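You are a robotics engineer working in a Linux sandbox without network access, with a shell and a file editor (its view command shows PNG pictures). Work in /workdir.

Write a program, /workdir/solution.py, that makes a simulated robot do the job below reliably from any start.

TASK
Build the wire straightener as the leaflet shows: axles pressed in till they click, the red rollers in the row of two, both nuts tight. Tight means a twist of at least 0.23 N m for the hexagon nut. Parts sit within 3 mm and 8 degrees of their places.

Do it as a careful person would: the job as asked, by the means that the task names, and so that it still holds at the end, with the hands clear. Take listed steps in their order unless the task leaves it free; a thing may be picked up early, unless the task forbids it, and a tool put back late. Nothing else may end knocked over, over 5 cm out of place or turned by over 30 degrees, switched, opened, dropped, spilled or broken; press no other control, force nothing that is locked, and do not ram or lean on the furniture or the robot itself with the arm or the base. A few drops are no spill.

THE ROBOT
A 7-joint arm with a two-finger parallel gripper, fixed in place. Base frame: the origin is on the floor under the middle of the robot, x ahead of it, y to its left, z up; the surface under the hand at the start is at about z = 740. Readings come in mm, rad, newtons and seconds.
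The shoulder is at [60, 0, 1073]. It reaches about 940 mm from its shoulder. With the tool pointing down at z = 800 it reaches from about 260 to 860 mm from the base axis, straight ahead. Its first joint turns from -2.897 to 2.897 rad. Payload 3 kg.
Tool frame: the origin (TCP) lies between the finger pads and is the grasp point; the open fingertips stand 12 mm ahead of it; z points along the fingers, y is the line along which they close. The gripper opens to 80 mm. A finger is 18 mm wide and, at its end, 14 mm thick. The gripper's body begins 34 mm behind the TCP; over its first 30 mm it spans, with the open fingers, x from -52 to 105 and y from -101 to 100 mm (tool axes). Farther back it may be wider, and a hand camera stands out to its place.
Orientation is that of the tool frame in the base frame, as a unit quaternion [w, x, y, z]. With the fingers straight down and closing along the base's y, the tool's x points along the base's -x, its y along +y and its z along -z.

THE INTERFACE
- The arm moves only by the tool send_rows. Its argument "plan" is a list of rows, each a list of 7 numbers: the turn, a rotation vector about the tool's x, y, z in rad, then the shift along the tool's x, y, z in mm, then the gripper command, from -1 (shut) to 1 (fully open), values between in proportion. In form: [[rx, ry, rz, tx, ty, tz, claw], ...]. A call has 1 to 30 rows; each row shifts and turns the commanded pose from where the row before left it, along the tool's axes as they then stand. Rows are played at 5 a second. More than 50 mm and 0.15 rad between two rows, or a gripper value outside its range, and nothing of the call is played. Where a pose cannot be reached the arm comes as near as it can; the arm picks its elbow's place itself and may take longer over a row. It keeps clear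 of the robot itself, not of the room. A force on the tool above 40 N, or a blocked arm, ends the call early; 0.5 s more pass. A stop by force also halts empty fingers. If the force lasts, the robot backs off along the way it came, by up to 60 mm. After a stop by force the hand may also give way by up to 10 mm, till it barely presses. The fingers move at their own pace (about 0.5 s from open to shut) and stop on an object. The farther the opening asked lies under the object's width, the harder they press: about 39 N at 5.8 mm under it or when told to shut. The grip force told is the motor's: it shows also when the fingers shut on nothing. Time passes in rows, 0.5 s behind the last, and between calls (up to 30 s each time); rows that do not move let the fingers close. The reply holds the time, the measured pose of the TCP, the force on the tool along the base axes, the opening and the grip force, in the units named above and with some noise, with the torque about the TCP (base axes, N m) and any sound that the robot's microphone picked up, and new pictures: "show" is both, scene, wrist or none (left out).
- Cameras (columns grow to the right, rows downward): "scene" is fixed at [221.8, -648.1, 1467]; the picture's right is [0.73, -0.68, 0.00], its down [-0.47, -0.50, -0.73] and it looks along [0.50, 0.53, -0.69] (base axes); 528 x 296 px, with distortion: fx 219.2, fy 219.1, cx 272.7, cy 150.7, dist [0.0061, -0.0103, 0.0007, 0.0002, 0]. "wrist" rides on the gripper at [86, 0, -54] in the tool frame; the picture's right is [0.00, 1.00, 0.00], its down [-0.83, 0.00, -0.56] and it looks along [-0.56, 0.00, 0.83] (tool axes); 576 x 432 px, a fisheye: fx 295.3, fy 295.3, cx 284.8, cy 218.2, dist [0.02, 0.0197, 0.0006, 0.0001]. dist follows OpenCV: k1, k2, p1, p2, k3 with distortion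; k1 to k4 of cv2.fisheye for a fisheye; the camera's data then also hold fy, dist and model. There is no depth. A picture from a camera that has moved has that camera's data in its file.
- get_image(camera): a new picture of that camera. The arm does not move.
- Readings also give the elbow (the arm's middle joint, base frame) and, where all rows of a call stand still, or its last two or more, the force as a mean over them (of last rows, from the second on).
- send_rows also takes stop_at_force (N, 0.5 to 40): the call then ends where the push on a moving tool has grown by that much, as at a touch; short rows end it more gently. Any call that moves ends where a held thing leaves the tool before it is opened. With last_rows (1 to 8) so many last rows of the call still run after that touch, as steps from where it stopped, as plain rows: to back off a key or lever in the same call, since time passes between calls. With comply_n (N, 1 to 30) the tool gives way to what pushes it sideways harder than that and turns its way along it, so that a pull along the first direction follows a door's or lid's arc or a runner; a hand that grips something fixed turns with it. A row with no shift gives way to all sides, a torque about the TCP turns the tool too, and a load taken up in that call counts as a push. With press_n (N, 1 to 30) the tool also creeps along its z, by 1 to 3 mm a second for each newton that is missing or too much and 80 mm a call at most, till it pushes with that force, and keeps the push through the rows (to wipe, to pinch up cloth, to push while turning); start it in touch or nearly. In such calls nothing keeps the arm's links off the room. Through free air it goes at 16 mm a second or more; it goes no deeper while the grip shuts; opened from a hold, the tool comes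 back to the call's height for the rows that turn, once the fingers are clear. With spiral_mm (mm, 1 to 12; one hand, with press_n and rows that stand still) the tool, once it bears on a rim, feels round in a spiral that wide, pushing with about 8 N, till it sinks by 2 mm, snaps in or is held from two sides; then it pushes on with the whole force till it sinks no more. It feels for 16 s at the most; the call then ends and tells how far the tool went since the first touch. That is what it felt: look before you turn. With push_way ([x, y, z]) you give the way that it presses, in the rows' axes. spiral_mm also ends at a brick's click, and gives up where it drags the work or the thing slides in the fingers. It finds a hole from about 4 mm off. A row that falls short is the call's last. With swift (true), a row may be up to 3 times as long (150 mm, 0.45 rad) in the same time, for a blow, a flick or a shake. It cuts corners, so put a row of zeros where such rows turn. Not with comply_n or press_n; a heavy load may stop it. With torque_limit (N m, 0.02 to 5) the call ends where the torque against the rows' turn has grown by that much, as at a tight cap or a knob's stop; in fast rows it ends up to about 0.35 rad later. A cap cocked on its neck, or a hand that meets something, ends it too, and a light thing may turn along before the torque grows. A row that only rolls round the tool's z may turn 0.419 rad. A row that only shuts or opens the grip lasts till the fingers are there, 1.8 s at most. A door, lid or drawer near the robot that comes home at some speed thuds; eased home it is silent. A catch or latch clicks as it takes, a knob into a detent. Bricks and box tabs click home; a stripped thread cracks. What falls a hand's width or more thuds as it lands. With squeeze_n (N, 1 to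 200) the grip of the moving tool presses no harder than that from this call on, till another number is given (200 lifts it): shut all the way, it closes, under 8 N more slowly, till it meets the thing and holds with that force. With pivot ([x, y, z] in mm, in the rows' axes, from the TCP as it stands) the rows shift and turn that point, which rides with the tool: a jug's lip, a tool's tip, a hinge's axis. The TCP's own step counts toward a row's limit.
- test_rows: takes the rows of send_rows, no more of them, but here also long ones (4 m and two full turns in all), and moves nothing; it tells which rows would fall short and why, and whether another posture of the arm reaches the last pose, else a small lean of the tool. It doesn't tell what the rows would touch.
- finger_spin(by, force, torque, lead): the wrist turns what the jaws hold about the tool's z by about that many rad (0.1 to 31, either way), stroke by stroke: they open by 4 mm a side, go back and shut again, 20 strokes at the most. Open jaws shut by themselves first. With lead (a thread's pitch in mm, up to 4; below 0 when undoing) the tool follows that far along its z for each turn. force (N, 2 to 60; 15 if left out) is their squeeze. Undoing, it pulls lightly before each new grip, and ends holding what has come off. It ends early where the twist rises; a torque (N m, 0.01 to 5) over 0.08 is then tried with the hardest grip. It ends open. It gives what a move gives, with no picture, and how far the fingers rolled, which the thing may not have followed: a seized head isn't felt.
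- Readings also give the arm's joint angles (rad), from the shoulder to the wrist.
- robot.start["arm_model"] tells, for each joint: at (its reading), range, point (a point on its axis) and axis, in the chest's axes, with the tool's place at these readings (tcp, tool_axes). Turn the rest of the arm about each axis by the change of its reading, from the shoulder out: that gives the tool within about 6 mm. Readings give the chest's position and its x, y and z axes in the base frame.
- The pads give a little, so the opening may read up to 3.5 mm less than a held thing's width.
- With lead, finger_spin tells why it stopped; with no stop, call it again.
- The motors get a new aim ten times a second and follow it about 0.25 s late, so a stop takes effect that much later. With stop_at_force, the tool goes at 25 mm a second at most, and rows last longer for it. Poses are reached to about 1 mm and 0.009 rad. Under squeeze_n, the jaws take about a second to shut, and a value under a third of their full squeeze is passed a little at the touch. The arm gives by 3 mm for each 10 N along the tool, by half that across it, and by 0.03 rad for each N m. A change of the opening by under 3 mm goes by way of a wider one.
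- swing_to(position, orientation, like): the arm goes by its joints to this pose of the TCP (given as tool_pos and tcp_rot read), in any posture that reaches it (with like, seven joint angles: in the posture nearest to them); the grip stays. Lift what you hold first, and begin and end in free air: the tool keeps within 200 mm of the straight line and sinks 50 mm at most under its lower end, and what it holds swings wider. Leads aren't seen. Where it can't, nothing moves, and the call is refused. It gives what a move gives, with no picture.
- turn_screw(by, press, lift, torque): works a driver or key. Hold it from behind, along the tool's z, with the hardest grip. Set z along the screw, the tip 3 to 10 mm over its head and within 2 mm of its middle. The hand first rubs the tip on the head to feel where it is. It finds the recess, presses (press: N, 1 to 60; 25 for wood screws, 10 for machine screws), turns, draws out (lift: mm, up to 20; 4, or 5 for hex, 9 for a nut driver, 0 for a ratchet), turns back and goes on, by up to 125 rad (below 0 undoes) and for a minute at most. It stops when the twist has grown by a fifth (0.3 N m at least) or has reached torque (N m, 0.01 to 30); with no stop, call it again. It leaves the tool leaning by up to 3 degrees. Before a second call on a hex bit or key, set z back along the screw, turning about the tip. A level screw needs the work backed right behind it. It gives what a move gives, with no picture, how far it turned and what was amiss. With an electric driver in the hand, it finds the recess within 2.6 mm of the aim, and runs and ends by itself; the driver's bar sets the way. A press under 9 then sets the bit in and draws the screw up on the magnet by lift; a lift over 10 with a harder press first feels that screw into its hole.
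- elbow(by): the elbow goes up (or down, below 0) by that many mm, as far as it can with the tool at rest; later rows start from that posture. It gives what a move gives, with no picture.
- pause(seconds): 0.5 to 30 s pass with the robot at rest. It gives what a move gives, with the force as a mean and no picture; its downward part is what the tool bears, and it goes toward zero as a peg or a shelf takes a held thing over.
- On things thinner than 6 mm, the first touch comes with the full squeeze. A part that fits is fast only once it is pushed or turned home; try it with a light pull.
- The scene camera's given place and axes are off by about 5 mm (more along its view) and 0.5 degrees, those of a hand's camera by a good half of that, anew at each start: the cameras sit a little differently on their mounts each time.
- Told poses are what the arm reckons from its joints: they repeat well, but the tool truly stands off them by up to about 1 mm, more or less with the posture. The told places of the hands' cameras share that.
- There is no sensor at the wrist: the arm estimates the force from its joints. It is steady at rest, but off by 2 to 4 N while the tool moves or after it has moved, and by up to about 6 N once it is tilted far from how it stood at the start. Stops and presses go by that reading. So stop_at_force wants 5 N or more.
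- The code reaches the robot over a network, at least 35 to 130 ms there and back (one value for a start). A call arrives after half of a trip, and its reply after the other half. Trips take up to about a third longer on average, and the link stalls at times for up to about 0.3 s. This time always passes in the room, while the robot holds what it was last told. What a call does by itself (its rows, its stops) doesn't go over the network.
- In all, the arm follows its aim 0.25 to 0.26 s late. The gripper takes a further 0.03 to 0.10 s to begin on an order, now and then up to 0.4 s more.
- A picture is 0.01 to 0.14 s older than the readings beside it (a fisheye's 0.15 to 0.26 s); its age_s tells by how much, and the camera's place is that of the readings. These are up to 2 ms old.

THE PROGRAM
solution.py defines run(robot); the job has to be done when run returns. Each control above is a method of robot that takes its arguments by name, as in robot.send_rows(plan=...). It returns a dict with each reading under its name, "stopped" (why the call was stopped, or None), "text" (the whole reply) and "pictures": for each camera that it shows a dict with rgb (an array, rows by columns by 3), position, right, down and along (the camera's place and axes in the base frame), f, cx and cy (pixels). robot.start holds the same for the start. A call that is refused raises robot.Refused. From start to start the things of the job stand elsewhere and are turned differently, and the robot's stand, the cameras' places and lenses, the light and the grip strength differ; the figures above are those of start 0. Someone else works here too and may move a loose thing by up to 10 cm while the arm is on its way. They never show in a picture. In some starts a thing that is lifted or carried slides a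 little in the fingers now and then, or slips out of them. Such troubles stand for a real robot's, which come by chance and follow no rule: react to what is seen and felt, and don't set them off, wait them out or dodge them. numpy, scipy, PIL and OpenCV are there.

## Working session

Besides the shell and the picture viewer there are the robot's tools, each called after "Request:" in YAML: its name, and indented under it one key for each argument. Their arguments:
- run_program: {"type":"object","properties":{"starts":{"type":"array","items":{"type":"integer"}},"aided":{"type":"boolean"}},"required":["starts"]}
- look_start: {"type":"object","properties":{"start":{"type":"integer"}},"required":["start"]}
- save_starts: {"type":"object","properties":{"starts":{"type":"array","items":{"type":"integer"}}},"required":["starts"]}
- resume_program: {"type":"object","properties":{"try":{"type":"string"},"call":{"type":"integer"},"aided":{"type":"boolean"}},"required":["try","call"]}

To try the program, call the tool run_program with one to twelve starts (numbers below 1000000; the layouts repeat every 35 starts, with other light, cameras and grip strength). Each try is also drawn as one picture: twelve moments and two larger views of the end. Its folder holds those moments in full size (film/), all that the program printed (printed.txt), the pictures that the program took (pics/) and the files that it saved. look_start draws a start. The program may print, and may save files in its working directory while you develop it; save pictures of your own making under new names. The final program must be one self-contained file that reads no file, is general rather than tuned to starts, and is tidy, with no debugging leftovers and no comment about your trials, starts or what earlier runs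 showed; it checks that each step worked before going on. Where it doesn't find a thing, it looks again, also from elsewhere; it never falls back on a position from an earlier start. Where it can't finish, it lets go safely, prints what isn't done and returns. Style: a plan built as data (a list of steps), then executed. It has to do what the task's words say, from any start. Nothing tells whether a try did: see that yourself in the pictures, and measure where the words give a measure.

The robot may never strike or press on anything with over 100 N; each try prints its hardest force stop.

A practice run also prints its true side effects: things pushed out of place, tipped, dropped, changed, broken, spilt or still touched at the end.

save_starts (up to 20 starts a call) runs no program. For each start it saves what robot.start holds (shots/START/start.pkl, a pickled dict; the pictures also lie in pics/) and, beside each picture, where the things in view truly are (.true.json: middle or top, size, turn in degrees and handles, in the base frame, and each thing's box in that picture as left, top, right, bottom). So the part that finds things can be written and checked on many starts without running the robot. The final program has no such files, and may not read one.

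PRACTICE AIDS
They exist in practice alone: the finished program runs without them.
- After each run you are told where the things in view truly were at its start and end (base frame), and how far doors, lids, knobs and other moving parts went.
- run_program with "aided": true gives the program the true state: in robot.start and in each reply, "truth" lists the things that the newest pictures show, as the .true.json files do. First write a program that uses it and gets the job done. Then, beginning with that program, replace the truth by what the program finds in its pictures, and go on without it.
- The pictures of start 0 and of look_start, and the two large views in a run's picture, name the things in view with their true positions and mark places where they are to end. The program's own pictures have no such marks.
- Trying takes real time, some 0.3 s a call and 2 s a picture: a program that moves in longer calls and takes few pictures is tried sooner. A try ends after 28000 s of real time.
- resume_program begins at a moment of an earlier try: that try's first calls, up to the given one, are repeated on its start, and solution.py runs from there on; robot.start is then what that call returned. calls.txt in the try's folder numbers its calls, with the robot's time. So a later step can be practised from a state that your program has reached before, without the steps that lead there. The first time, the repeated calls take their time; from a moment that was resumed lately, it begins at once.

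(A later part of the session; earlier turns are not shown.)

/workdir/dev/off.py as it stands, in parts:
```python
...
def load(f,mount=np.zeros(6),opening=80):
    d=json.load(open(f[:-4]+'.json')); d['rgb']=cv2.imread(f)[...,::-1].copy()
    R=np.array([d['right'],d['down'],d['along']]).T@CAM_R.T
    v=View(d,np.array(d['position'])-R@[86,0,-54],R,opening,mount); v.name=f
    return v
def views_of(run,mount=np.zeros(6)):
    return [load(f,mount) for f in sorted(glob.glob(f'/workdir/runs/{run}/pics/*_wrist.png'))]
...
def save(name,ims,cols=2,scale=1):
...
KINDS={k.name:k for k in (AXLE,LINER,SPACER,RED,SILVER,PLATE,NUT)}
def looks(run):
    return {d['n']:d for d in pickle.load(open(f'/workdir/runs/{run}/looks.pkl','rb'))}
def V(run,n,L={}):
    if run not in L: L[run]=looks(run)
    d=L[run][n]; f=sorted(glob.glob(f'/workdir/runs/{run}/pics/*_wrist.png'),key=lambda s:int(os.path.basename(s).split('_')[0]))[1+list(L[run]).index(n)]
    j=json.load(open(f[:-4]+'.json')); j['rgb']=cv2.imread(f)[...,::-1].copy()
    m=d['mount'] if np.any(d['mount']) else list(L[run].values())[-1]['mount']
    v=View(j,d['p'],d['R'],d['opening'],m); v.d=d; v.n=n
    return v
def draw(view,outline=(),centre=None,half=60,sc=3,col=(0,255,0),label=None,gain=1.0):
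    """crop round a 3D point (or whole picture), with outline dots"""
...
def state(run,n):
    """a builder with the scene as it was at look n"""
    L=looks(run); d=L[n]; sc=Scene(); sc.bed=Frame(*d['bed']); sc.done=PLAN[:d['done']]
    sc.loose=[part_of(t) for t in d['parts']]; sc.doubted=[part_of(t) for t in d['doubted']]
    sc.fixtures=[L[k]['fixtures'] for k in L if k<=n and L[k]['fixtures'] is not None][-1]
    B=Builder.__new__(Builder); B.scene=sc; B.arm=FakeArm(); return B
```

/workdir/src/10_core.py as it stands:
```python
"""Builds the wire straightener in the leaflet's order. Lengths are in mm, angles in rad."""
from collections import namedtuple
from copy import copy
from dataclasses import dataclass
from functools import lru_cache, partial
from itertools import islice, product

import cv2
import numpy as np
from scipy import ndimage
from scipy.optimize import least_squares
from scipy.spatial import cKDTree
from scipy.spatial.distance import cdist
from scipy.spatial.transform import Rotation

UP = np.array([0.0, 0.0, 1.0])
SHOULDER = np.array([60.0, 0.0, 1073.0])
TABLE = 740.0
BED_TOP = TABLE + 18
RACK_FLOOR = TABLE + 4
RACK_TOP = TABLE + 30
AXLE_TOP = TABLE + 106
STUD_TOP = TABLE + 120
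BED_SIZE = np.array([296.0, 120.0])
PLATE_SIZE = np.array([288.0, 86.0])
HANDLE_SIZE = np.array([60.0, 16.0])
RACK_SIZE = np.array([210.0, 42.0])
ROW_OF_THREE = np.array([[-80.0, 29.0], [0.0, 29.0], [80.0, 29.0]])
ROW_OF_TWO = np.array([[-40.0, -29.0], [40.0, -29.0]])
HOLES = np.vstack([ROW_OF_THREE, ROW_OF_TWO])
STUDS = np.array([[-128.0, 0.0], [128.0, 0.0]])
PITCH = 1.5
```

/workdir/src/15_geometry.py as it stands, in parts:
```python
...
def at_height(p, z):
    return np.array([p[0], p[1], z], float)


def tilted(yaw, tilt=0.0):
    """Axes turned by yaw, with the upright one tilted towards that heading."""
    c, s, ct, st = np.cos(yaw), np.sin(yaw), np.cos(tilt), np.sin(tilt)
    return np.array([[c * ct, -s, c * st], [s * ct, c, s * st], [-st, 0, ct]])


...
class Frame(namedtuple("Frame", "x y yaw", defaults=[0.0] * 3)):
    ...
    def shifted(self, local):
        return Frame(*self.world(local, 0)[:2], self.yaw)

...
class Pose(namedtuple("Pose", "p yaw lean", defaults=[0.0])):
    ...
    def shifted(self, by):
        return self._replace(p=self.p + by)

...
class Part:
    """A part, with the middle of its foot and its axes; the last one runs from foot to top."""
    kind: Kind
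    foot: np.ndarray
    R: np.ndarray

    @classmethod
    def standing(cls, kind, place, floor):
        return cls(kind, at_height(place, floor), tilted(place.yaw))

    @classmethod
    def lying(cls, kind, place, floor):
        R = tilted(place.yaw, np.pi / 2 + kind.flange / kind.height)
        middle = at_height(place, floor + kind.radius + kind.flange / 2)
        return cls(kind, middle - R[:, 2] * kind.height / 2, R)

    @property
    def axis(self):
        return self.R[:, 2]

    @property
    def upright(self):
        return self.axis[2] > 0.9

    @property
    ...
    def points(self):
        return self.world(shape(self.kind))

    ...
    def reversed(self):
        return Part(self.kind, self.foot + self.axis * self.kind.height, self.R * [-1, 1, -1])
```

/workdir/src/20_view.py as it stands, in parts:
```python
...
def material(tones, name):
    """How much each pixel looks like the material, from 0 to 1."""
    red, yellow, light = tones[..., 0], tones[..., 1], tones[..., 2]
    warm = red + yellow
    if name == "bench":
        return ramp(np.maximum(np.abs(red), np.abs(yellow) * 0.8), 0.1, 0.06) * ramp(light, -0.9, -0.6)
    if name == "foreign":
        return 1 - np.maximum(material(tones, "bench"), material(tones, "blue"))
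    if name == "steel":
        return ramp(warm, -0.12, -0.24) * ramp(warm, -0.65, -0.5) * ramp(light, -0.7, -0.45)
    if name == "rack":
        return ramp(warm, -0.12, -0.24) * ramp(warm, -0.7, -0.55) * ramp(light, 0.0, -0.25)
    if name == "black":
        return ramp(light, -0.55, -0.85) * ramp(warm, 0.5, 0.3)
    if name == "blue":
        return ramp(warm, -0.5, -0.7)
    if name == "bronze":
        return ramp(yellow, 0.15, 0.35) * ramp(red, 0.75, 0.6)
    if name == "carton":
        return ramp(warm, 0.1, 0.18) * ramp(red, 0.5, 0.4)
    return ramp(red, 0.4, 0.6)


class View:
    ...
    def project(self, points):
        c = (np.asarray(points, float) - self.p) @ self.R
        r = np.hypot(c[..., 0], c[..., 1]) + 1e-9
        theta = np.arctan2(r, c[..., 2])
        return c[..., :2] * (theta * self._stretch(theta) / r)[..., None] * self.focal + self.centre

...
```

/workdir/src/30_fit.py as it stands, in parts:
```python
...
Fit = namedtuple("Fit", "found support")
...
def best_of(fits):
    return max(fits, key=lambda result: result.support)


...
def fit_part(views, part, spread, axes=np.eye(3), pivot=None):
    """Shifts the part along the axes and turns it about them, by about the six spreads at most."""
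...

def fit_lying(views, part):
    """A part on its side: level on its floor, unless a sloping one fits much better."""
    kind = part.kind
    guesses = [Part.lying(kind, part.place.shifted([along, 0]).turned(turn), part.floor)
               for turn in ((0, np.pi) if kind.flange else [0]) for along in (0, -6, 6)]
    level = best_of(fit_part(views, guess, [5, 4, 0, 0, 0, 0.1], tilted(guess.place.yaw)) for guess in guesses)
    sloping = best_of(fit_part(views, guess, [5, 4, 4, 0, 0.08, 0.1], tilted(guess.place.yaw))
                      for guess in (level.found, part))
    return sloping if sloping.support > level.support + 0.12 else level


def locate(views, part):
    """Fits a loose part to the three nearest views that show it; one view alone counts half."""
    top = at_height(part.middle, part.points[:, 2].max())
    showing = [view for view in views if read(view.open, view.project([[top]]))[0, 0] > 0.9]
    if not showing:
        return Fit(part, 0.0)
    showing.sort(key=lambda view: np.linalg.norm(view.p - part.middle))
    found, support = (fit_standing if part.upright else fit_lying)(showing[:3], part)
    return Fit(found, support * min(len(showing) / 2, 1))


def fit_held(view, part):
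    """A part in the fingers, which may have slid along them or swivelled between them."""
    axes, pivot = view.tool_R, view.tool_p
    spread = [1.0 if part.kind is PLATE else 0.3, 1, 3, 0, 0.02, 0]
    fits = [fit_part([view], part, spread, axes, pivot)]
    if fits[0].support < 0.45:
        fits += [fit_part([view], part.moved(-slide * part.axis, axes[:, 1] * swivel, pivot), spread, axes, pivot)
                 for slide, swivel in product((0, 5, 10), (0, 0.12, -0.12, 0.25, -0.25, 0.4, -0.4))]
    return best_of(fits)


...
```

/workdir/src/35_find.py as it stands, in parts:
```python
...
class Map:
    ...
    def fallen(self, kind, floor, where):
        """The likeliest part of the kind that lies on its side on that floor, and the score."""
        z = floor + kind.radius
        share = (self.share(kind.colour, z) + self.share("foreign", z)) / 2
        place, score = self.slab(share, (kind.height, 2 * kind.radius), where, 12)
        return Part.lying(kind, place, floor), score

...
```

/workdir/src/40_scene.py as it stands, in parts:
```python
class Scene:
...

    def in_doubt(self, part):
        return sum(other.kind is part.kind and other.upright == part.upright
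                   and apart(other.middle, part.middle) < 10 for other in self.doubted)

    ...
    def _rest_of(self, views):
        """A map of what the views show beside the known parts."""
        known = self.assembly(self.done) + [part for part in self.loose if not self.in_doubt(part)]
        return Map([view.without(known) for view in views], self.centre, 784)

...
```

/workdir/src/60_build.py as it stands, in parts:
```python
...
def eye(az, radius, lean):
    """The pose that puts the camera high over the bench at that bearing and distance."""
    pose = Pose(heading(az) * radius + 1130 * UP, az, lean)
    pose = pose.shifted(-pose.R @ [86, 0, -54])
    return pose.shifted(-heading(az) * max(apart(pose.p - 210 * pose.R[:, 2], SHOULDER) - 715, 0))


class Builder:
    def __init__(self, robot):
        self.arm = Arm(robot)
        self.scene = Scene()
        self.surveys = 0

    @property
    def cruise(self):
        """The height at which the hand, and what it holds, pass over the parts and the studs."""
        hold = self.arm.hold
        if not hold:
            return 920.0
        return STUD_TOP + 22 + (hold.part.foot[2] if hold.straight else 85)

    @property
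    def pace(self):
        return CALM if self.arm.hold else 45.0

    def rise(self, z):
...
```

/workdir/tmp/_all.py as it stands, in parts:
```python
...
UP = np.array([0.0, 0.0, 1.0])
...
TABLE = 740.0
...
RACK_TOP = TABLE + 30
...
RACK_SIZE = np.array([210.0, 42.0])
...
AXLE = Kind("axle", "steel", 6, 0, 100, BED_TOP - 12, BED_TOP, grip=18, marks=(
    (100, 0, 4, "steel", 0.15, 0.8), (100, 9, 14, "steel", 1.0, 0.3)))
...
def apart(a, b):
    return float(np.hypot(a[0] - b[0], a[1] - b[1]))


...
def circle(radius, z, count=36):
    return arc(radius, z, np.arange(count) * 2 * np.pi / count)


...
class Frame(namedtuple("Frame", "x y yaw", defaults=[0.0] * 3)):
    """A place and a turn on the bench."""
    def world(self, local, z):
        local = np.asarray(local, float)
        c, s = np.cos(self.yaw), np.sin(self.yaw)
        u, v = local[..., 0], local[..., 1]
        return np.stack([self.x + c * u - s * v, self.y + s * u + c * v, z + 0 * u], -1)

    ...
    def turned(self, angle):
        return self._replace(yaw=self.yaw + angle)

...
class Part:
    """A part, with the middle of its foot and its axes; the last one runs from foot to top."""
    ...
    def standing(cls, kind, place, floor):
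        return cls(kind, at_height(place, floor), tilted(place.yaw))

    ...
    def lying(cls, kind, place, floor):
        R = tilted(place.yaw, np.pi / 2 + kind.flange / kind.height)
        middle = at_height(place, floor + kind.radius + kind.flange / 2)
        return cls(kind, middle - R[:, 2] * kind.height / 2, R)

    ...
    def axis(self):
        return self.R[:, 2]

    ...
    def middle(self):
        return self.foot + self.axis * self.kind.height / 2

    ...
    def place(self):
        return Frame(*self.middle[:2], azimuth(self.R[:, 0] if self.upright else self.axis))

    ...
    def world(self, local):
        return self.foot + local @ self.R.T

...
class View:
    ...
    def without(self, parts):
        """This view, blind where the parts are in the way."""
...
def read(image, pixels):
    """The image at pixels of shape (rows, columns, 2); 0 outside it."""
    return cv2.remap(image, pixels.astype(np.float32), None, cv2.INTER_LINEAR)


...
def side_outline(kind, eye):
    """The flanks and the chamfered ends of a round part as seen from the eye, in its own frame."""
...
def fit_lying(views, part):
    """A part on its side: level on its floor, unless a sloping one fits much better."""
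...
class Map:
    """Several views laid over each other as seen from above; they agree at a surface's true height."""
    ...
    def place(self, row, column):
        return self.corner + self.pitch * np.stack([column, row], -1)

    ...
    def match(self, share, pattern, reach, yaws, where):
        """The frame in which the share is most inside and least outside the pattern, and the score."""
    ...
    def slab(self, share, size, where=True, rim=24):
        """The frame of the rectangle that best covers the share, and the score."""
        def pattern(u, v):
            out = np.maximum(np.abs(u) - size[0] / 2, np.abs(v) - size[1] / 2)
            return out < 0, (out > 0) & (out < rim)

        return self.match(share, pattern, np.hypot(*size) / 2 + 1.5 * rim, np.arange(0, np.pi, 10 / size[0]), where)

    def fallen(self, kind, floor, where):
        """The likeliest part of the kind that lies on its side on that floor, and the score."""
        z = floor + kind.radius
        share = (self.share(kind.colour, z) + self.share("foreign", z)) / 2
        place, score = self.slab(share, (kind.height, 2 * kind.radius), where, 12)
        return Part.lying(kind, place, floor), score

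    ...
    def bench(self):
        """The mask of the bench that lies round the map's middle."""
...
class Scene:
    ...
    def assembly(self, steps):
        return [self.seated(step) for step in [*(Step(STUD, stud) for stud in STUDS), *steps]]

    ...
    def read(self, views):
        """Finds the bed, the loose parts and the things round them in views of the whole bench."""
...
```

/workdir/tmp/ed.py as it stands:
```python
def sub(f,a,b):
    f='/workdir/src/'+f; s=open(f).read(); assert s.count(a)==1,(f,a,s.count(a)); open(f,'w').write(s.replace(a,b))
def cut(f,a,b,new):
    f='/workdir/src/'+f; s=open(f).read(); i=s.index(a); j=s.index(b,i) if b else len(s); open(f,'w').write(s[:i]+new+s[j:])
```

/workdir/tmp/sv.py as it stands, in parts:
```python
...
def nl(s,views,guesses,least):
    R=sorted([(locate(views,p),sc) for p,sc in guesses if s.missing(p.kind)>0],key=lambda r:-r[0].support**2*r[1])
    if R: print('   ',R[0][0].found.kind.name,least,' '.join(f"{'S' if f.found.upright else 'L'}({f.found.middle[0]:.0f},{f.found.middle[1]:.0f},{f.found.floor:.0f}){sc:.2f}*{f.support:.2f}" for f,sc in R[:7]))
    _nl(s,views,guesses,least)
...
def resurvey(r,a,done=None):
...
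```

```bash
cd /workdir; cat > tmp/t22.py <<'P'
exec(open('/workdir/dev/off.py').read())
import re
# all lying-part close looks in the logs
for r in ('016_start1','016_start4','016_start5','016_start7','021_start2','021_start3','022_start2','022_start3'):
    f=f'runs/{r}/log.txt'
    try: L=looks(r)
    except Exception as e: print(r,e); continue
    for l in open(f):
        m=re.match(r'fit_lying \[\[V(\d+) V(\d+)\] (.*?)@\((.*?),(.*?),(.*?)\)(z\d+)?.* -> \[(.*)\]',l)
        if not m or 'inspect' not in L[int(m[1])]['who']: continue
        ns=int(m[1]),int(m[2]); kind=KINDS[m[3]]; z=float(m[7][1:]) if m[7] else TABLE
        part=Part.lying(kind,Frame(float(m[4]),float(m[5]),np.radians(float(m[6]))),z)
        sc=state(r,ns[0]).scene
        others=[p for p in sc.loose if apart(p.middle,part.middle)>3]+sc.assembly(sc.done)
        vs=[V(r,n).without(others) for n in ns]
        t=time.time(); g=Map(vs,part.middle,kind.height+20,1.5)
        p,s=g.fallen(kind,z,np.linalg.norm(g.places-part.middle[:2],axis=-1)<25); t=time.time()-t
        print(r,ns,m[8][:60],'| region',np.round(p.middle,0),round(np.degrees(p.place.yaw)),round(s,2),round(t,2))
P
python3 tmp/t22.py
```

```text
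021_start2 (175, 173) axle@(450.5,-262.2,65.1)ax0.000 0.58 | region [ 456. -265.  746.] 74 0.75 0.08
022_start2 (379, 377) bronze liner@(440.5,-249.5,45.0)ax-0.079 0.82 | region [ 441. -250.  753.] 45 0.8 0.05
022_start2 (399, 397) bronze liner@(538.6,-131.2,127.6)z730ax-0.217 0.73 | region [ 544. -139.  749.] 128 0.83 0.05
022_start2 (452, 450) bronze liner@(539.2,-130.8,127.0)ax-0.079 0.73 | region [ 540. -132.  753.] 128 0.82 0.05
022_start2 (470, 468) bronze liner@(666.7,-13.0,-179.7)z738ax-0.039 0.71 | region [663. -13. 753.] 0 0.68 0.05
022_start3 (413, 411) axle@(691.7,311.5,127.1)ax0.000 0.62 | region [688. 309. 746.] 126 0.69 0.08
022_start3 (468, 466) axle@(403.3,494.9,-149.8)z739ax-0.000 0.83 | region [403. 495. 746.] 29 0.79 0.07
022_start3 (1151, 1153) spacer tube@(401.1,159.3,8.1)ax0.000 0.82 | region [408. 160. 752.] 7 0.82 0.05
```

```bash
cd /workdir; cat >> tmp/t22.py <<'P'
        if r=='021_start2': ims=[]
        fe=fit_lying(vs,part).found
        def ol(q,v): return [(q.world(l),0) for l,_ in side_outline(kind,(v.p-q.foot)@q.R)]
        if kind.flange and (p.axis@fe.axis)<0: p=Part.lying(kind,p.place.turned(np.pi),z)
        v=vs[0]; im=draw(v,ol(fe,v),p.middle,80,3,col=(255,0,0)); im2=draw(v,ol(p,v),p.middle,80,3); 
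        ims.append(np.where((im2==[0,255,0]).all(-1,keepdims=True),im2,im))
save('tmp/a.png',ims,4)
P
rm -f tmp/a.png; python3 tmp/t22.py >/dev/null; ls tmp/a.png
```

```text
tmp/a.png
```

View /workdir/tmp/a.png

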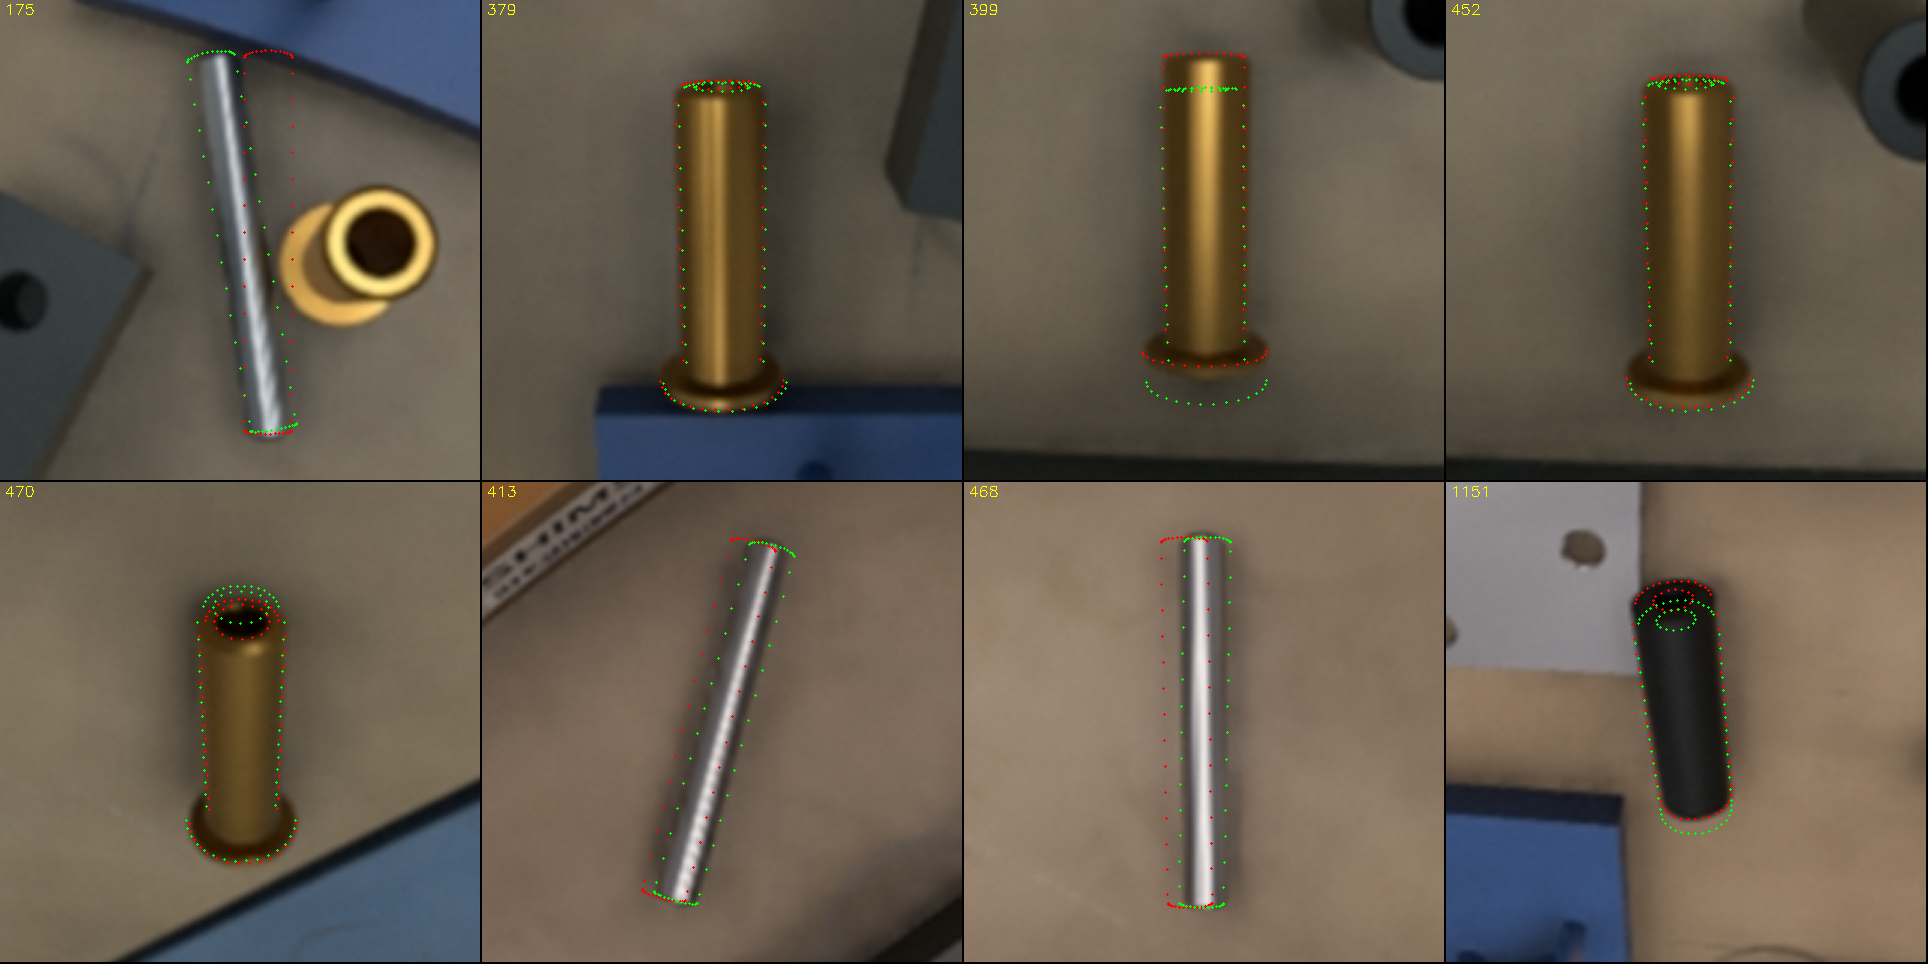

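```bash
cd /workdir; cp -r src old/src_022; python3 - <<'P'
exec(open('tmp/ed.py').read())
cut('15_geometry.py','    @classmethod\n    def lying','    @property\n    def axis','''    @classmethod
    def lying(cls, kind, place, floor, slope=0.0):
        R = tilted(place.yaw, np.pi / 2 + kind.flange / kind.height - slope)
        middle = at_height(place, floor + kind.radius + kind.flange / 2 + abs(np.sin(slope)) * kind.height / 2)
        return cls(kind, middle - R[:, 2] * kind.height / 2, R)

''')
sub('15_geometry.py','''        return self.axis[2] > 0.9
''','''        return abs(self.axis[2]) > 0.9

    @property
    def inverted(self):
        return self.axis[2] < -0.9
''')
sub('20_view.py','''    if name == "steel":''','''    if name.startswith("fallen "):
        return (material(tones, name.split()[1]) + material(tones, "foreign")) / 2
    if name == "steel":''')
sub('35_find.py','''        z = floor + kind.radius
        share = (self.share(kind.colour, z) + self.share("foreign", z)) / 2
''','''        share = self.share(f"fallen {kind.colour}", floor + kind.radius)
''')
cut('30_fit.py','def fit_lying','def fit_held','''def contrast(views, part):
    """By how much a fallen part's colour is stronger on it than round it."""
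    half, radius = part.kind.height / 2, part.kind.radius
    u, v = np.meshgrid(np.linspace(-half - 12, half + 12, 30), np.linspace(-radius - 8, radius + 8, 20))
    inside = (np.abs(u) < half) & (np.abs(v) < radius)
    shares, seen = [], []
    for view in views:
        across = np.cross(part.axis, part.middle - view.p)
        pixels = view.project(part.middle + u[..., None] * part.axis + v[..., None] * across / np.linalg.norm(across))
        shares.append(read(view.material(f"fallen {part.kind.colour}"), pixels))
        seen.append(read(view.open, pixels))

    def mean(zone):
        weights = np.array(seen) * zone
        return (weights * shares).sum() / max(weights.sum(), 0.6 * len(views) * zone.sum())

    return mean(inside) - mean(~inside)


def fit_lying(views, part):
    """A part on its side, found by its colour and, unless it glints like an axle, set exactly by its edges."""
    kind, floor = part.kind, max(part.floor, TABLE)

    def trial(values):
        place = part.place.shifted(values[:2]).turned(values[2] / 50)
        return Part.lying(kind, place, floor, np.clip(values[3] / 50, -0.8, 0.8))

    def misfit(values):
        return 0.003 * abs(values[3]) - contrast(views, trial(values))

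    starts = [np.array([0, 0, 0, slope]) + 6 * np.eye(5, 4) for slope in (0, 15, -20)]
    results = [minimize(misfit, start[-1], method="Nelder-Mead", options=dict(initial_simplex=start, xatol=0.3))
               for start in starts]
    values = min(results, key=lambda result: result.fun).x
    found = trial(values)
    support = contrast(views, found)
    if kind is not AXLE and support > 0.3:
        guesses = [found] + [trial(values * [1, 1, 1, -1] + [0, 0, 50 * np.pi, 0])] * (kind.flange > 0)
        found = best_of(fit_part(views, guess, [5, 4, 0.5, 0, 0.02, 0.1], tilted(guess.place.yaw))
                        for guess in guesses).found
    return Fit(found, support)


def locate(views, part, others):
    """Fits a loose part to the three nearest views that show it; one view alone counts half."""
    if part.inverted:
        found, support = locate(views, part.reversed(), others)
        return Fit(found.reversed(), support)
    top = at_height(part.middle, part.points[:, 2].max())
    if not part.upright:
        views = [view.without(other for other in others if other is not part) for view in views]
    showing = [view for view in views if read(view.open, view.project([[top]]))[0, 0] > 0.9]
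    if not showing:
        return Fit(part, 0.0)
    showing.sort(key=lambda view: np.linalg.norm(view.p - part.middle))
    found, support = (fit_standing if part.upright else fit_lying)(showing[:3], part)
    return Fit(found, support * min(len(showing) / 2, 1))


''')
sub('10_core.py','import least_squares','import least_squares, minimize')
sub('40_scene.py','''    def in_doubt(self, part):''','''    @property
    def known(self):
        return self.assembly(self.done) + [part for part in self.loose if not self.in_doubt(part)]

    def in_doubt(self, part):''')
sub('40_scene.py','''        known = self.assembly(self.done) + [part for part in self.loose if not self.in_doubt(part)]
        return Map([view.without(known) for view in views], self.centre, 784)''','''        return Map([view.without(self.known) for view in views], self.centre, 784)''')
sub('40_scene.py','locate(views, part)','locate(views, part, self.known)')
sub('60_build.py','locate(views, part)','locate(views, part, self.scene.known)')
P
sed -i 's/locate(views,p)/locate(views,p,s.known)/' tmp/sv.py
cat > tmp/t22.py <<'P'
exec(open('/workdir/dev/off.py').read())
import re
ims=[]
for r in ('021_start2','021_start3','022_start2','022_start3'):
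    f=f'runs/{r}/log.txt'; L=looks(r)
    for l in open(f):
        m=re.match(r'fit_lying \[\[V(\d+) V(\d+)\] (.*?)@\((.*?),(.*?),(.*?)\)(z\d+)?.* -> \[(.*)\]',l)
        if not m or 'inspect' not in L[int(m[1])]['who']: continue
        ns=int(m[1]),int(m[2]); kind=KINDS[m[3]]; z=float(m[7][1:]) if m[7] else TABLE
        part=Part.lying(kind,Frame(float(m[4]),float(m[5]),np.radians(float(m[6]))),z)
        sc=state(r,ns[0]).scene
        others=[p for p in sc.known if apart(p.middle,part.middle)>6]
        vs=[V(r,n) for n in ns]
        t=time.time(); p,s=locate(vs,part,others); t=time.time()-t
        print(r,ns,m[8][:60],'| new',np.round(p.middle,0),round(np.degrees(p.place.yaw)),round(p.axis[2],2),round(s,2),round(t,2))
        def ol(q,v): return [(q.world(l),0) for l,_ in side_outline(kind,(v.p-q.foot)@q.R)]
        v=vs[0]; ims.append(draw(v,ol(p,v),p.middle,80,2.5))
save('tmp/a.png',ims,4)
P
rm -f tmp/a.png; python3 tmp/t22.py
```

```text
021_start2 (175, 173) axle@(450.5,-262.2,65.1)ax0.000 0.58 | new [ 456. -265.  746.] 72 0.0 0.4 0.1
022_start2 (379, 377) bronze liner@(440.5,-249.5,45.0)ax-0.079 0.82 | new [ 443. -247.  764.] 44 -0.48 0.89 0.32
022_start2 (399, 397) bronze liner@(538.6,-131.2,127.6)z730ax-0.217 0.73 | new [ 539. -131.  748.] 127 -0.21 0.91 0.25
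022_start2 (452, 450) bronze liner@(539.2,-130.8,127.0)ax-0.079 0.73 | new [ 539. -130.  756.] -54 0.19 0.89 0.22
022_start2 (470, 468) bronze liner@(666.7,-13.0,-179.7)z738ax-0.039 0.71 | new [666. -15. 757.] -4 0.12 0.73 0.22
022_start3 (413, 411) axle@(691.7,311.5,127.1)ax0.000 0.62 | new [689. 309. 746.] 127 0.0 0.69 0.16
022_start3 (468, 466) axle@(403.3,494.9,-149.8)z739ax-0.000 0.83 | new [403. 495. 746.] -149 -0.0 0.82 0.14
022_start3 (1151, 1153) spacer tube@(401.1,159.3,8.1)ax0.000 0.82 | new [409. 158. 740.] 10 0.21 0.88 0.21
```

View /workdir/tmp/a.png

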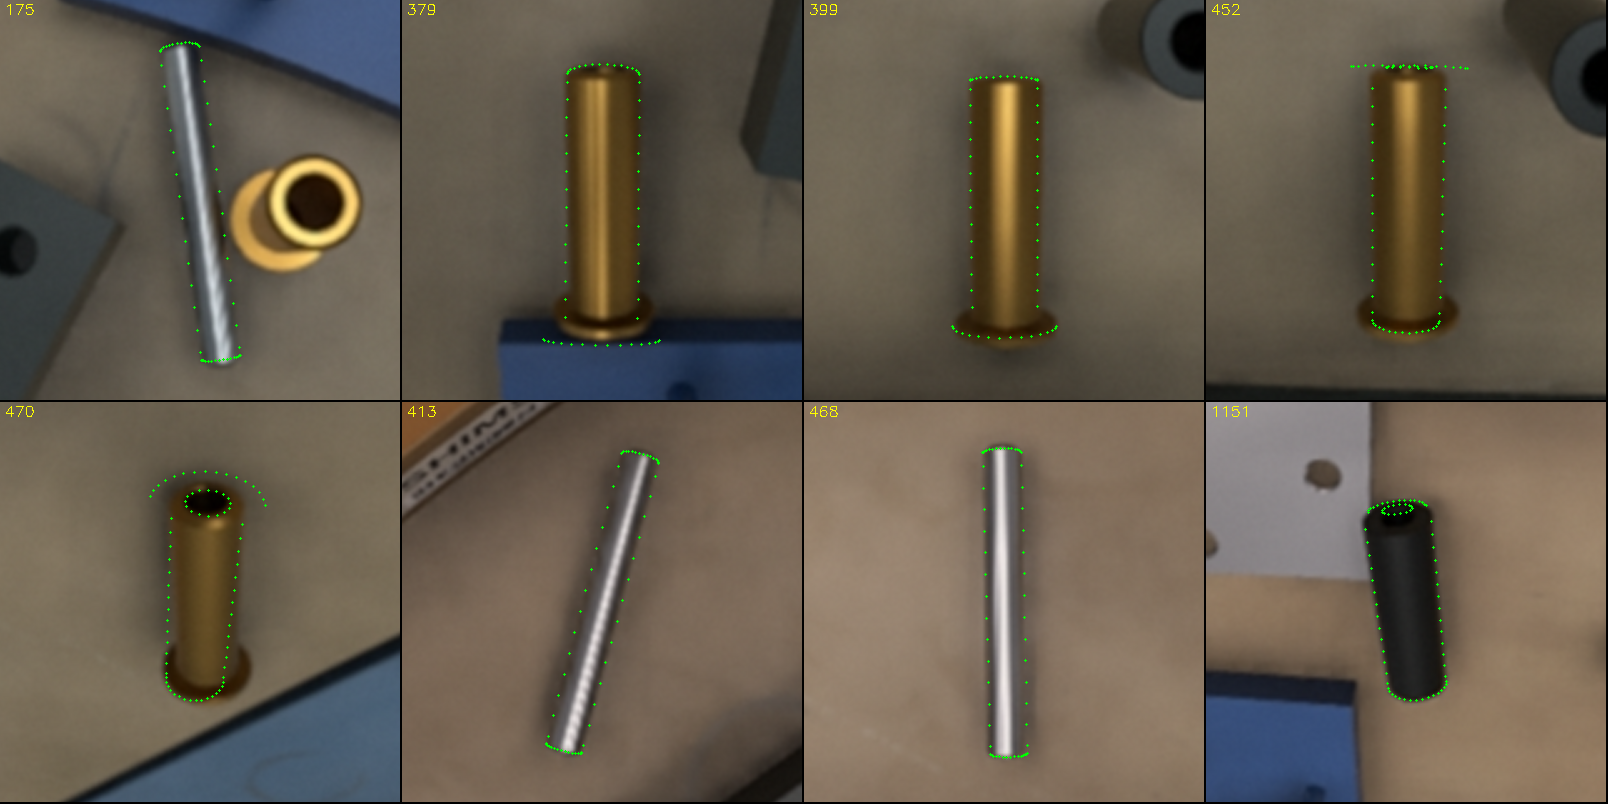

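```bash
cd /workdir; python3 - <<'P'
exec(open('tmp/ed.py').read())
cut('30_fit.py','def contrast','def locate','''def contrast(views, part):
    """By how much a fallen part's colour is stronger on it than round it."""
    kind, half = part.kind, part.kind.height / 2
    u, v = np.meshgrid(np.linspace(-half - 12, half + 12, 41), np.linspace(-1, 1, 22) * (kind.radius + 8))
    inside = (np.abs(u) < half) & (np.abs(v) < kind.radius + kind.flange * (u < 6 - half))
    shares, seen = [], []
    for view in views:
        across = np.cross(part.axis, part.middle - view.p)
        pixels = view.project(part.middle + u[..., None] * part.axis + v[..., None] * across / np.linalg.norm(across))
        shares.append(read(view.material(f"fallen {kind.colour}"), pixels))
        seen.append(read(view.open, pixels))

    def mean(zone):
        weights = np.array(seen) * zone
        return (weights * shares).sum() / max(weights.sum(), 0.4 * len(views) * zone.sum())

    return mean(inside) - mean(~inside)


def fit_lying(views, part):
    """A part on its side, found by its colour and, unless it glints like an axle, set exactly by its edges."""
    kind, floor = part.kind, max(part.floor, TABLE)

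    def settle(place, *slope):
        def trial(values):
            return Part.lying(kind, place.shifted(values[:2]).turned(values[2] / 50), floor, *values[3:] / 50)

        start = np.array([0, 0, 0, *slope])
        result = minimize(lambda values: -contrast(views, trial(values)), start, method="Nelder-Mead",
                          options=dict(initial_simplex=start + 5 * np.eye(len(start) + 1, len(start)), xatol=0.3))
        return Fit(trial(result.x), -result.fun - 0.15 * len(slope))

    level = best_of(settle(part.place.turned(turn)) for turn in ((0, np.pi) if kind.flange else [0]))
    found, support = best_of([level, *(settle(level.found.place, slope) for slope in (15, -20))])
    if kind is not AXLE and support > 0.3:
        found = fit_part(views, found, [5, 4, 0, 0, 0, 0.1], tilted(found.place.yaw)).found
    return Fit(found, support)


''')
P
rm -f tmp/a.png; python3 tmp/t22.py; python3 - <<'P'
exec(open('/workdir/dev/off.py').read())
sc=state('021_start2',175).scene
print([(p.kind.name,p.middle.round(),p.upright) for p in sc.known if apart(p.middle,[456,-265])<80])
P
```

```text
021_start2 (175, 173) axle@(450.5,-262.2,65.1)ax0.000 0.58 | new [ 457. -265.  746.] 72 0.0 0.39 0.11
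022_start2 (379, 377) bronze liner@(440.5,-249.5,45.0)ax-0.079 0.82 | new [ 440. -250.  753.] 45 -0.08 0.88 0.17
022_start2 (399, 397) bronze liner@(538.6,-131.2,127.6)z730ax-0.217 0.73 | new [ 539. -131.  753.] 127 -0.08 0.93 0.21
022_start2 (452, 450) bronze liner@(539.2,-130.8,127.0)ax-0.079 0.73 | new [ 539. -131.  753.] 127 -0.08 0.89 0.15
022_start2 (470, 468) bronze liner@(666.7,-13.0,-179.7)z738ax-0.039 0.71 | new [667. -13. 753.] -179 -0.08 0.63 0.23
022_start3 (413, 411) axle@(691.7,311.5,127.1)ax0.000 0.62 | new [690. 310. 746.] 126 0.0 0.68 0.12
022_start3 (468, 466) axle@(403.3,494.9,-149.8)z739ax-0.000 0.83 | new [403. 495. 746.] -149 0.0 0.8 0.12
022_start3 (1151, 1153) spacer tube@(401.1,159.3,8.1)ax0.000 0.82 | new [401. 159. 752.] 8 0.0 0.89 0.15
[('stud', array([ 411., -316.,  809.]), np.True_), ('bronze liner', array([ 436., -249.,  778.]), np.True_), ('axle', array([ 452., -266.,  746.]), np.False_)]
```

```bash
cd /workdir; rm -f tmp/a.png; python3 - <<'P'
exec(open('/workdir/dev/off.py').read())
r='021_start2'; sc=state(r,175).scene
vs=[V(r,n).without([p for p in sc.known if p.upright]) for n in (173,175)]
p=Part.lying(AXLE,Frame(457,-265,np.radians(72)),TABLE)
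print([contrast([v],p) for v in vs], [read(v.open,v.project([[p.middle+6*UP]])) for v in vs])
save('tmp/a.png',[vs[0].rgb,vs[0].material('fallen steel')*255*vs[0].open,vs[1].rgb,vs[1].material('fallen steel')*255*vs[1].open],2)
P
```

```text
[np.float32(0.7637605), np.float32(0.77934843)] [array([[0.]], dtype=float32), array([[1.]], dtype=float32)]
```

View /workdir/tmp/a.png

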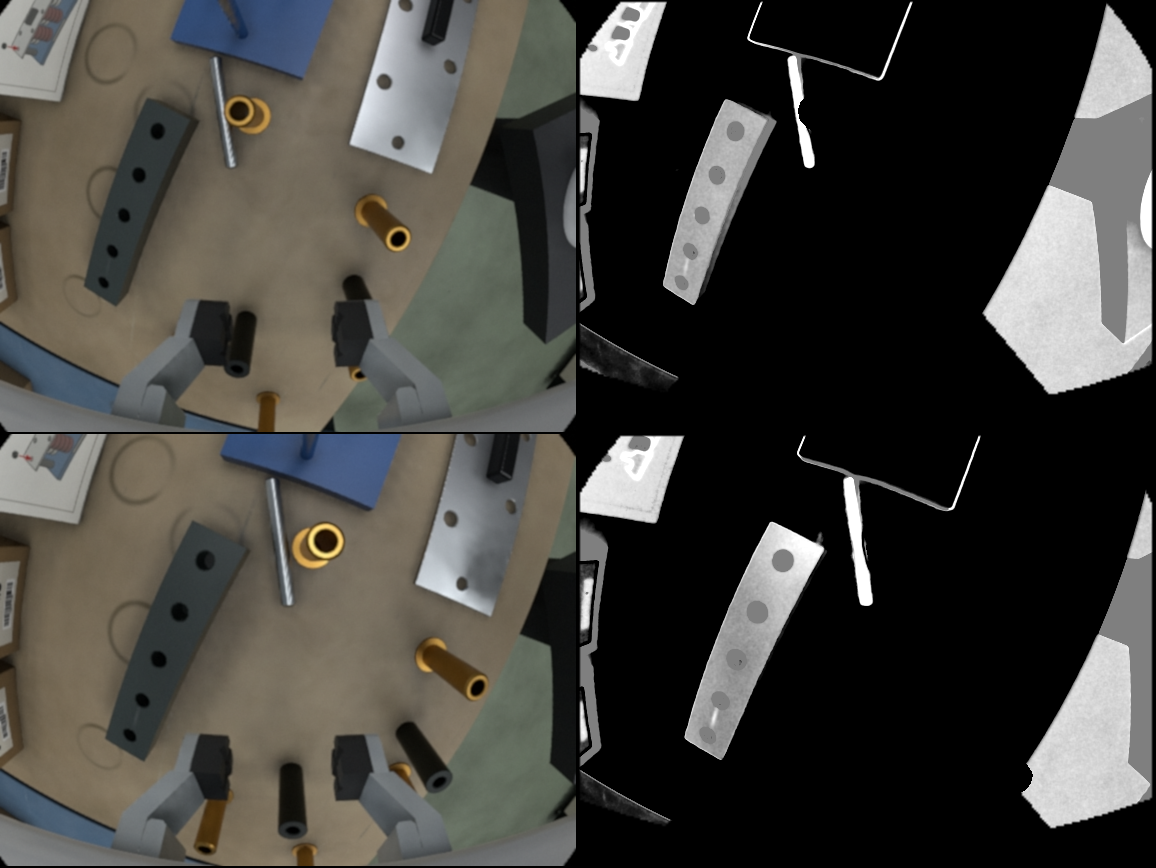

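```bash
cd /workdir; python3 - <<'P'
exec(open('/workdir/dev/off.py').read())
def tones(v,pts): return read(v.tones,v.project(np.array(pts)[None]))[0]
for r,n,ax,rk in [('021_start2',175,(457,-265,72),None),('022_start3',413,(690,309,126),None),('022_start3',120,(590,70,94),None)]:
    v=V(r,n); p=Part.lying(AXLE,Frame(ax[0],ax[1],np.radians(ax[2])),TABLE)
    a=np.cross(p.axis,p.middle-v.p); a/=np.linalg.norm(a)
    print(r,n); 
    for k in (-5,-3,-1,1,3,5): print('   ',k,tones(v,[p.middle+k*a+u*p.axis for u in range(-40,40,5)]).mean(0))
for s in range(1,7):
    M=pickle.load(open('tmp/mounts.pkl','rb')); Vs=views_of(f'012_start{s}',M[s][3:])[-15:]
    g=Map(Vs,Frame(*M[s][:3]),784,4.0); rack,sc=g.slab(g.share('rack',RACK_TOP),RACK_SIZE,g.bench())
    pts=rack.world(np.array([[u,w] for u in range(-100,101,10) for w in (-15,15)]),RACK_TOP)
    for v in sorted(Vs,key=lambda v:apart(v.p,rack))[:3]:
        print(s,np.median(tones(v,pts),0),end=' ')
    print()
P
```

```text
021_start2 175
    -5 [-0.05 -0.09 -0.38]
    -3 [-0.12 -0.17 -0.29]
    -1 [-0.14 -0.2  -0.  ]
    1 [-0.12 -0.19  0.55]
    3 [-0.11 -0.18  0.17]
    5 [-0.05 -0.12 -0.44]
022_start3 413
    -5 [-0.02 -0.04 -0.46]
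    -3 [-0.07 -0.12 -0.37]
    -1 [-0.11 -0.18 -0.07]
    1 [-0.13 -0.18  0.53]
    3 [-0.12 -0.17  0.3 ]
    5 [-0.06 -0.11 -0.43]
022_start3 120
    -5 [-0.06 -0.11 -0.2 ]
    -3 [-0.1  -0.16 -0.05]
    -1 [-0.12 -0.18  0.33]
    1 [-0.12 -0.19  0.45]
    3 [-0.11 -0.19  0.01]
    5 [-0.07 -0.15 -0.5 ]
1 [-0.18 -0.16 -0.79] 1 [0. 0. 0.] 1 [-0.2  -0.16 -0.73] 
2 [-0.14 -0.17 -0.36] 2 [-0.16 -0.17 -0.52] 2 [-0.2  -0.17 -0.79] 
3 [-0.14 -0.17 -0.35] 3 [-0.17 -0.16 -0.73] 3 [-0.19 -0.17 -0.8 ] 
4 [-0.14 -0.16 -0.44] 4 [-0.18 -0.16 -0.78] 4 [0. 0. 0.] 
5 [-0.16 -0.17 -0.57] 5 [-0.19 -0.16 -0.79] 5 [0. 0. 0.] 
6 [-0.14 -0.17 -0.27] 6 [-0.16 -0.17 -0.55] 6 [-0.19 -0.17 -0.78] 
```

```bash
cd /workdir; python3 - <<'P'
exec(open('tmp/ed.py').read())
sub('20_view.py','''        return (material(tones, name.split()[1]) + material(tones, "foreign")) / 2
''','''        share = (material(tones, name.split()[1]) + material(tones, "foreign")) / 2
        return share * (1 - 0.75 * material(tones, "rack")) if name.endswith("steel") else share
''')
cut('30_fit.py','def locate','def fit_held','''def locate(views, part, others):
    """Fits a loose part to the three nearest views that show it; one view alone counts half."""
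    if part.inverted:
        found, support = locate(views, part.reversed(), others)
        return Fit(found.reversed(), support)
    if not part.upright:
        views = [view.without(other for other in others if other is not part) for view in views]
    points = part.points
    crest = points[points[:, 2] > points[:, 2].max() - (1 if part.upright else part.kind.radius)]
    showing = [view for view in views if read(view.open, view.project([crest])).mean() > (0.9 if part.upright else 0.4)]
    if not showing:
        return Fit(part, 0.0)
    showing.sort(key=lambda view: np.linalg.norm(view.p - part.middle))
    found, support = (fit_standing if part.upright else fit_lying)(showing[:3], part)
    return Fit(found, support * min(len(showing) / 2, 1))


''')
sub('30_fit.py','''    points = part.points
    crest = points[points[:, 2] > points[:, 2].max() - (1 if part.upright else part.kind.radius)]
    showing = [view for view in views if read(view.open, view.project([crest])).mean() > (0.9 if part.upright else 0.4)]
''','''    spine = part.world(np.outer([1] if part.upright else np.linspace(0, 1, 9), part.kind.height * UP))
    showing = [view for view in views if read(view.open, view.project([spine])).mean() > 0.4]
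''')
P
rm -f tmp/a.png; python3 tmp/t22.py; cat > tmp/t23.py <<'P'
exec(open('/workdir/tmp/sv.py').read().split("if __name__")[0])
for r in sys.argv[1:]:
    L=looks(r); ns=[n for n in L if 'survey' in L[n]['who']]
    firsts=ns[10::10]
    for a in firsts:
        if os.environ.get('LO') and not int(os.environ['LO'])<=a<=int(os.environ['HI']): continue
        resurvey(r,a)
P
LO=0 HI=330 python3 tmp/t23.py 022_start3 021_start2 2>&1 | cut -c1-230
```

```text
021_start2 (175, 173) axle@(450.5,-262.2,65.1)ax0.000 0.58 | new [ 457. -265.  746.] 72 0.0 0.6 0.14
022_start2 (379, 377) bronze liner@(440.5,-249.5,45.0)ax-0.079 0.82 | new [ 440. -250.  753.] 45 -0.08 0.88 0.17
022_start2 (399, 397) bronze liner@(538.6,-131.2,127.6)z730ax-0.217 0.73 | new [ 539. -131.  753.] 127 -0.08 0.93 0.21
022_start2 (452, 450) bronze liner@(539.2,-130.8,127.0)ax-0.079 0.73 | new [ 539. -131.  753.] 127 -0.08 0.89 0.17
022_start2 (470, 468) bronze liner@(666.7,-13.0,-179.7)z738ax-0.039 0.71 | new [667. -13. 753.] -179 -0.08 0.63 0.25
022_start3 (413, 411) axle@(691.7,311.5,127.1)ax0.000 0.62 | new [690. 310. 746.] 127 0.0 0.55 0.13
022_start3 (468, 466) axle@(403.3,494.9,-149.8)z739ax-0.000 0.83 | new [403. 495. 746.] -150 0.0 0.66 0.15
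022_start3 (1151, 1153) spacer tube@(401.1,159.3,8.1)ax0.000 0.82 | new [401. 159. 752.] 8 0.0 0.89 0.16
Traceback (most recent call last):
  File "/workdir/tmp/t23.py", line 1, in <module>
    exec(open('/workdir/tmp/sv.py').read().split("if __name__")[0])
    ~~~~^^^^^^^^^^^^^^^^^^^^^^^^^^^^^^^^^^^^^^^^^^^^^^^^^^^^^^^^^^^
  File "<string>", line 2
    exec(open('/workdir/tmp/t9.py').read().split("
                                                 ^
SyntaxError: unterminated string literal (detected at line 2)
```

```bash
cd /workdir; sed -i "1s/.*/exec(open('\/workdir\/tmp\/sv.py').read().split('\\\\nif __name__')[0])/" tmp/t23.py; head -1 tmp/t23.py; LO=0 HI=330 python3 tmp/t23.py 022_start3 021_start2 2>&1 | grep -v "axle 0.2 " | cut -c1-230
```

```text
exec(open('/workdir/tmp/sv.py').read().split('\nif __name__')[0])
    axle 0.06 S(583,200,744)0.50*0.86 S(585,242,744)0.50*0.71 S(589,326,744)0.50*0.70 S(587,284,744)0.50*0.67 L(694,317,740)0.53*0.59 S(354,-223,740)0.78*0.46 S(594,209,770)0.60*0.45
022_start3 53 0 23.0 missing {}
    axle 0.06 S(583,200,744)0.50*0.82 S(585,242,744)0.50*0.76 S(600,62,740)0.84*0.50 L(693,319,740)0.58*0.60 L(590,71,740)0.56*0.60 L(693,319,740)0.50*0.60 S(662,312,740)0.87*0.44
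022_start3 108 1 21.7 missing {}
    axle 0.06 S(281,540,740)0.72*0.62 S(361,-188,740)0.92*0.52 S(583,199,744)0.50*0.69 S(585,242,744)0.50*0.68 L(591,71,740)0.56*0.59 L(591,71,740)0.50*0.59 L(696,317,740)0.56*0.53
022_start3 135 1 24.8 missing {}
    axle 0.06 S(583,200,744)0.50*0.85 S(585,242,744)0.50*0.79 L(695,317,740)0.53*0.59 S(354,-224,740)0.77*0.49 L(695,317,740)0.50*0.59 L(591,71,740)0.54*0.56 S(284,553,740)0.74*0.40
022_start3 162 1 24.2 missing {}
    axle 0.06 L(631,69,740)0.70*0.71 L(693,320,740)0.59*0.60 S(662,312,740)0.86*0.49 L(693,320,740)0.50*0.60 L(553,79,758)0.54*0.55 S(503,102,758)0.93*0.38 S(605,174,770)0.88*0.34
022_start3 217 2 26.5 missing {}
    axle 0.06 L(632,71,740)0.68*0.69 S(280,540,740)0.75*0.59 L(632,70,740)0.50*0.69 S(361,-188,740)0.93*0.48 L(554,78,758)0.55*0.57 L(694,317,740)0.54*0.56 L(696,316,740)0.50*0.51
022_start3 244 2 27.2 missing {}
    axle 0.06 L(631,70,740)0.67*0.65 L(631,70,740)0.50*0.65 S(632,36,740)0.75*0.51 L(554,78,758)0.57*0.58 L(695,317,740)0.52*0.58 L(695,317,740)0.50*0.58 S(351,-224,740)0.78*0.46
022_start3 271 2 30.1 missing {}
    axle 0.06 L(631,70,740)0.71*0.68 L(693,319,740)0.61*0.63 L(631,70,740)0.50*0.68 L(554,79,758)0.56*0.58 S(502,105,758)0.97*0.43 L(554,78,758)0.50*0.58 S(351,-161,740)0.83*0.33
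022_start3 298 3 24.6 missing {}
    axle 0.06 L(631,71,740)0.70*0.71 L(631,71,740)0.50*0.71 S(361,-189,740)0.91*0.52 L(694,317,740)0.61*0.63 L(554,78,758)0.57*0.60 L(694,317,740)0.50*0.63 S(572,100,758)0.71*0.48
022_start3 319 3 23.1 missing {}
    axle 0.06 S(834,-228,740)0.80*0.75 S(509,-274,744)0.50*0.74 L(456,-266,740)0.56*0.61 S(99,-398,740)0.81*0.48 S(508,116,740)0.87*0.29 S(416,-304,758)0.49*0.33 L(18,-433,740)0.23*0.49
021_start2 113 3 22.5 missing {}
    axle 0.06 S(-54,-638,740)0.93*0.71 S(457,74,740)0.97*0.29 L(43,-410,740)0.22*0.47 S(639,-173,770)0.98*0.21 S(652,-189,770)0.97*0.20 S(434,48,740)0.87*0.21 S(413,19,740)0.84*0.18
021_start2 208 4 20.4 missing {}
    axle 0.06 S(-54,-639,740)0.95*0.71 S(484,97,740)0.96*0.33 S(573,118,740)0.85*0.30 L(43,-412,740)0.22*0.45 S(514,-303,770)0.61*0.19 S(459,71,740)0.88*0.13 S(593,-187,770)0.66*0.13
021_start2 235 4 20.7 missing {}
    axle 0.06 S(-54,-639,740)0.97*0.71 S(834,-228,740)0.82*0.74 S(496,125,740)0.87*0.36 L(18,-433,740)0.22*0.46 S(529,-285,770)0.62*0.20 S(627,-190,744)0.50*0.20 S(556,-266,770)0.59*0.17
021_start2 262 4 22.0 missing {}
    axle 0.06 S(-54,-638,740)0.93*0.70 S(456,73,740)0.97*0.29 S(557,171,740)0.86*0.24 L(43,-410,740)0.22*0.46 S(649,-188,770)0.98*0.21 S(639,-173,770)0.98*0.19 L(152,-952,744)0.50*0.25
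021_start2 283 4 20.5 missing {}
    axle 0.06 S(-54,-639,740)0.95*0.73 S(484,97,740)0.96*0.32 S(573,117,740)0.84*0.33 L(21,-432,740)0.23*0.52 S(626,-210,744)0.50*0.30 S(453,68,740)0.86*0.22 S(516,-304,770)0.59*0.14
021_start2 310 4 23.3 missing {}
```

```bash
cd /workdir; rm -f tmp/a.png; python3 - <<'P'
exec(open('/workdir/dev/off.py').read())
ims=[]
for r,a,p in [('021_start2',208,(-54,-638,790)),('021_start2',113,(834,-228,790)),('022_start3',135,(281,540,790)),('022_start3',135,(361,-188,790))]:
    L=looks(r); ns=[n for n in L if n>=a][:10]; Vs=[V(r,n) for n in ns]
    Vs=[v for v in Vs if read(v.open,v.project([[np.array(p)+50*UP]]))[0,0]>.5]
    Vs.sort(key=lambda v:np.linalg.norm(v.p-p)); q=Part.standing(AXLE,Frame(*p[:2]),740)
    for v in (Vs+Vs)[:3]: ims.append(draw(v,[(q.world(circle(6,100,12)),0),(q.world(circle(6,0,12)),0)],p,50,3))
save('tmp/a.png',ims,6)
P
```

```text
(no output)
```

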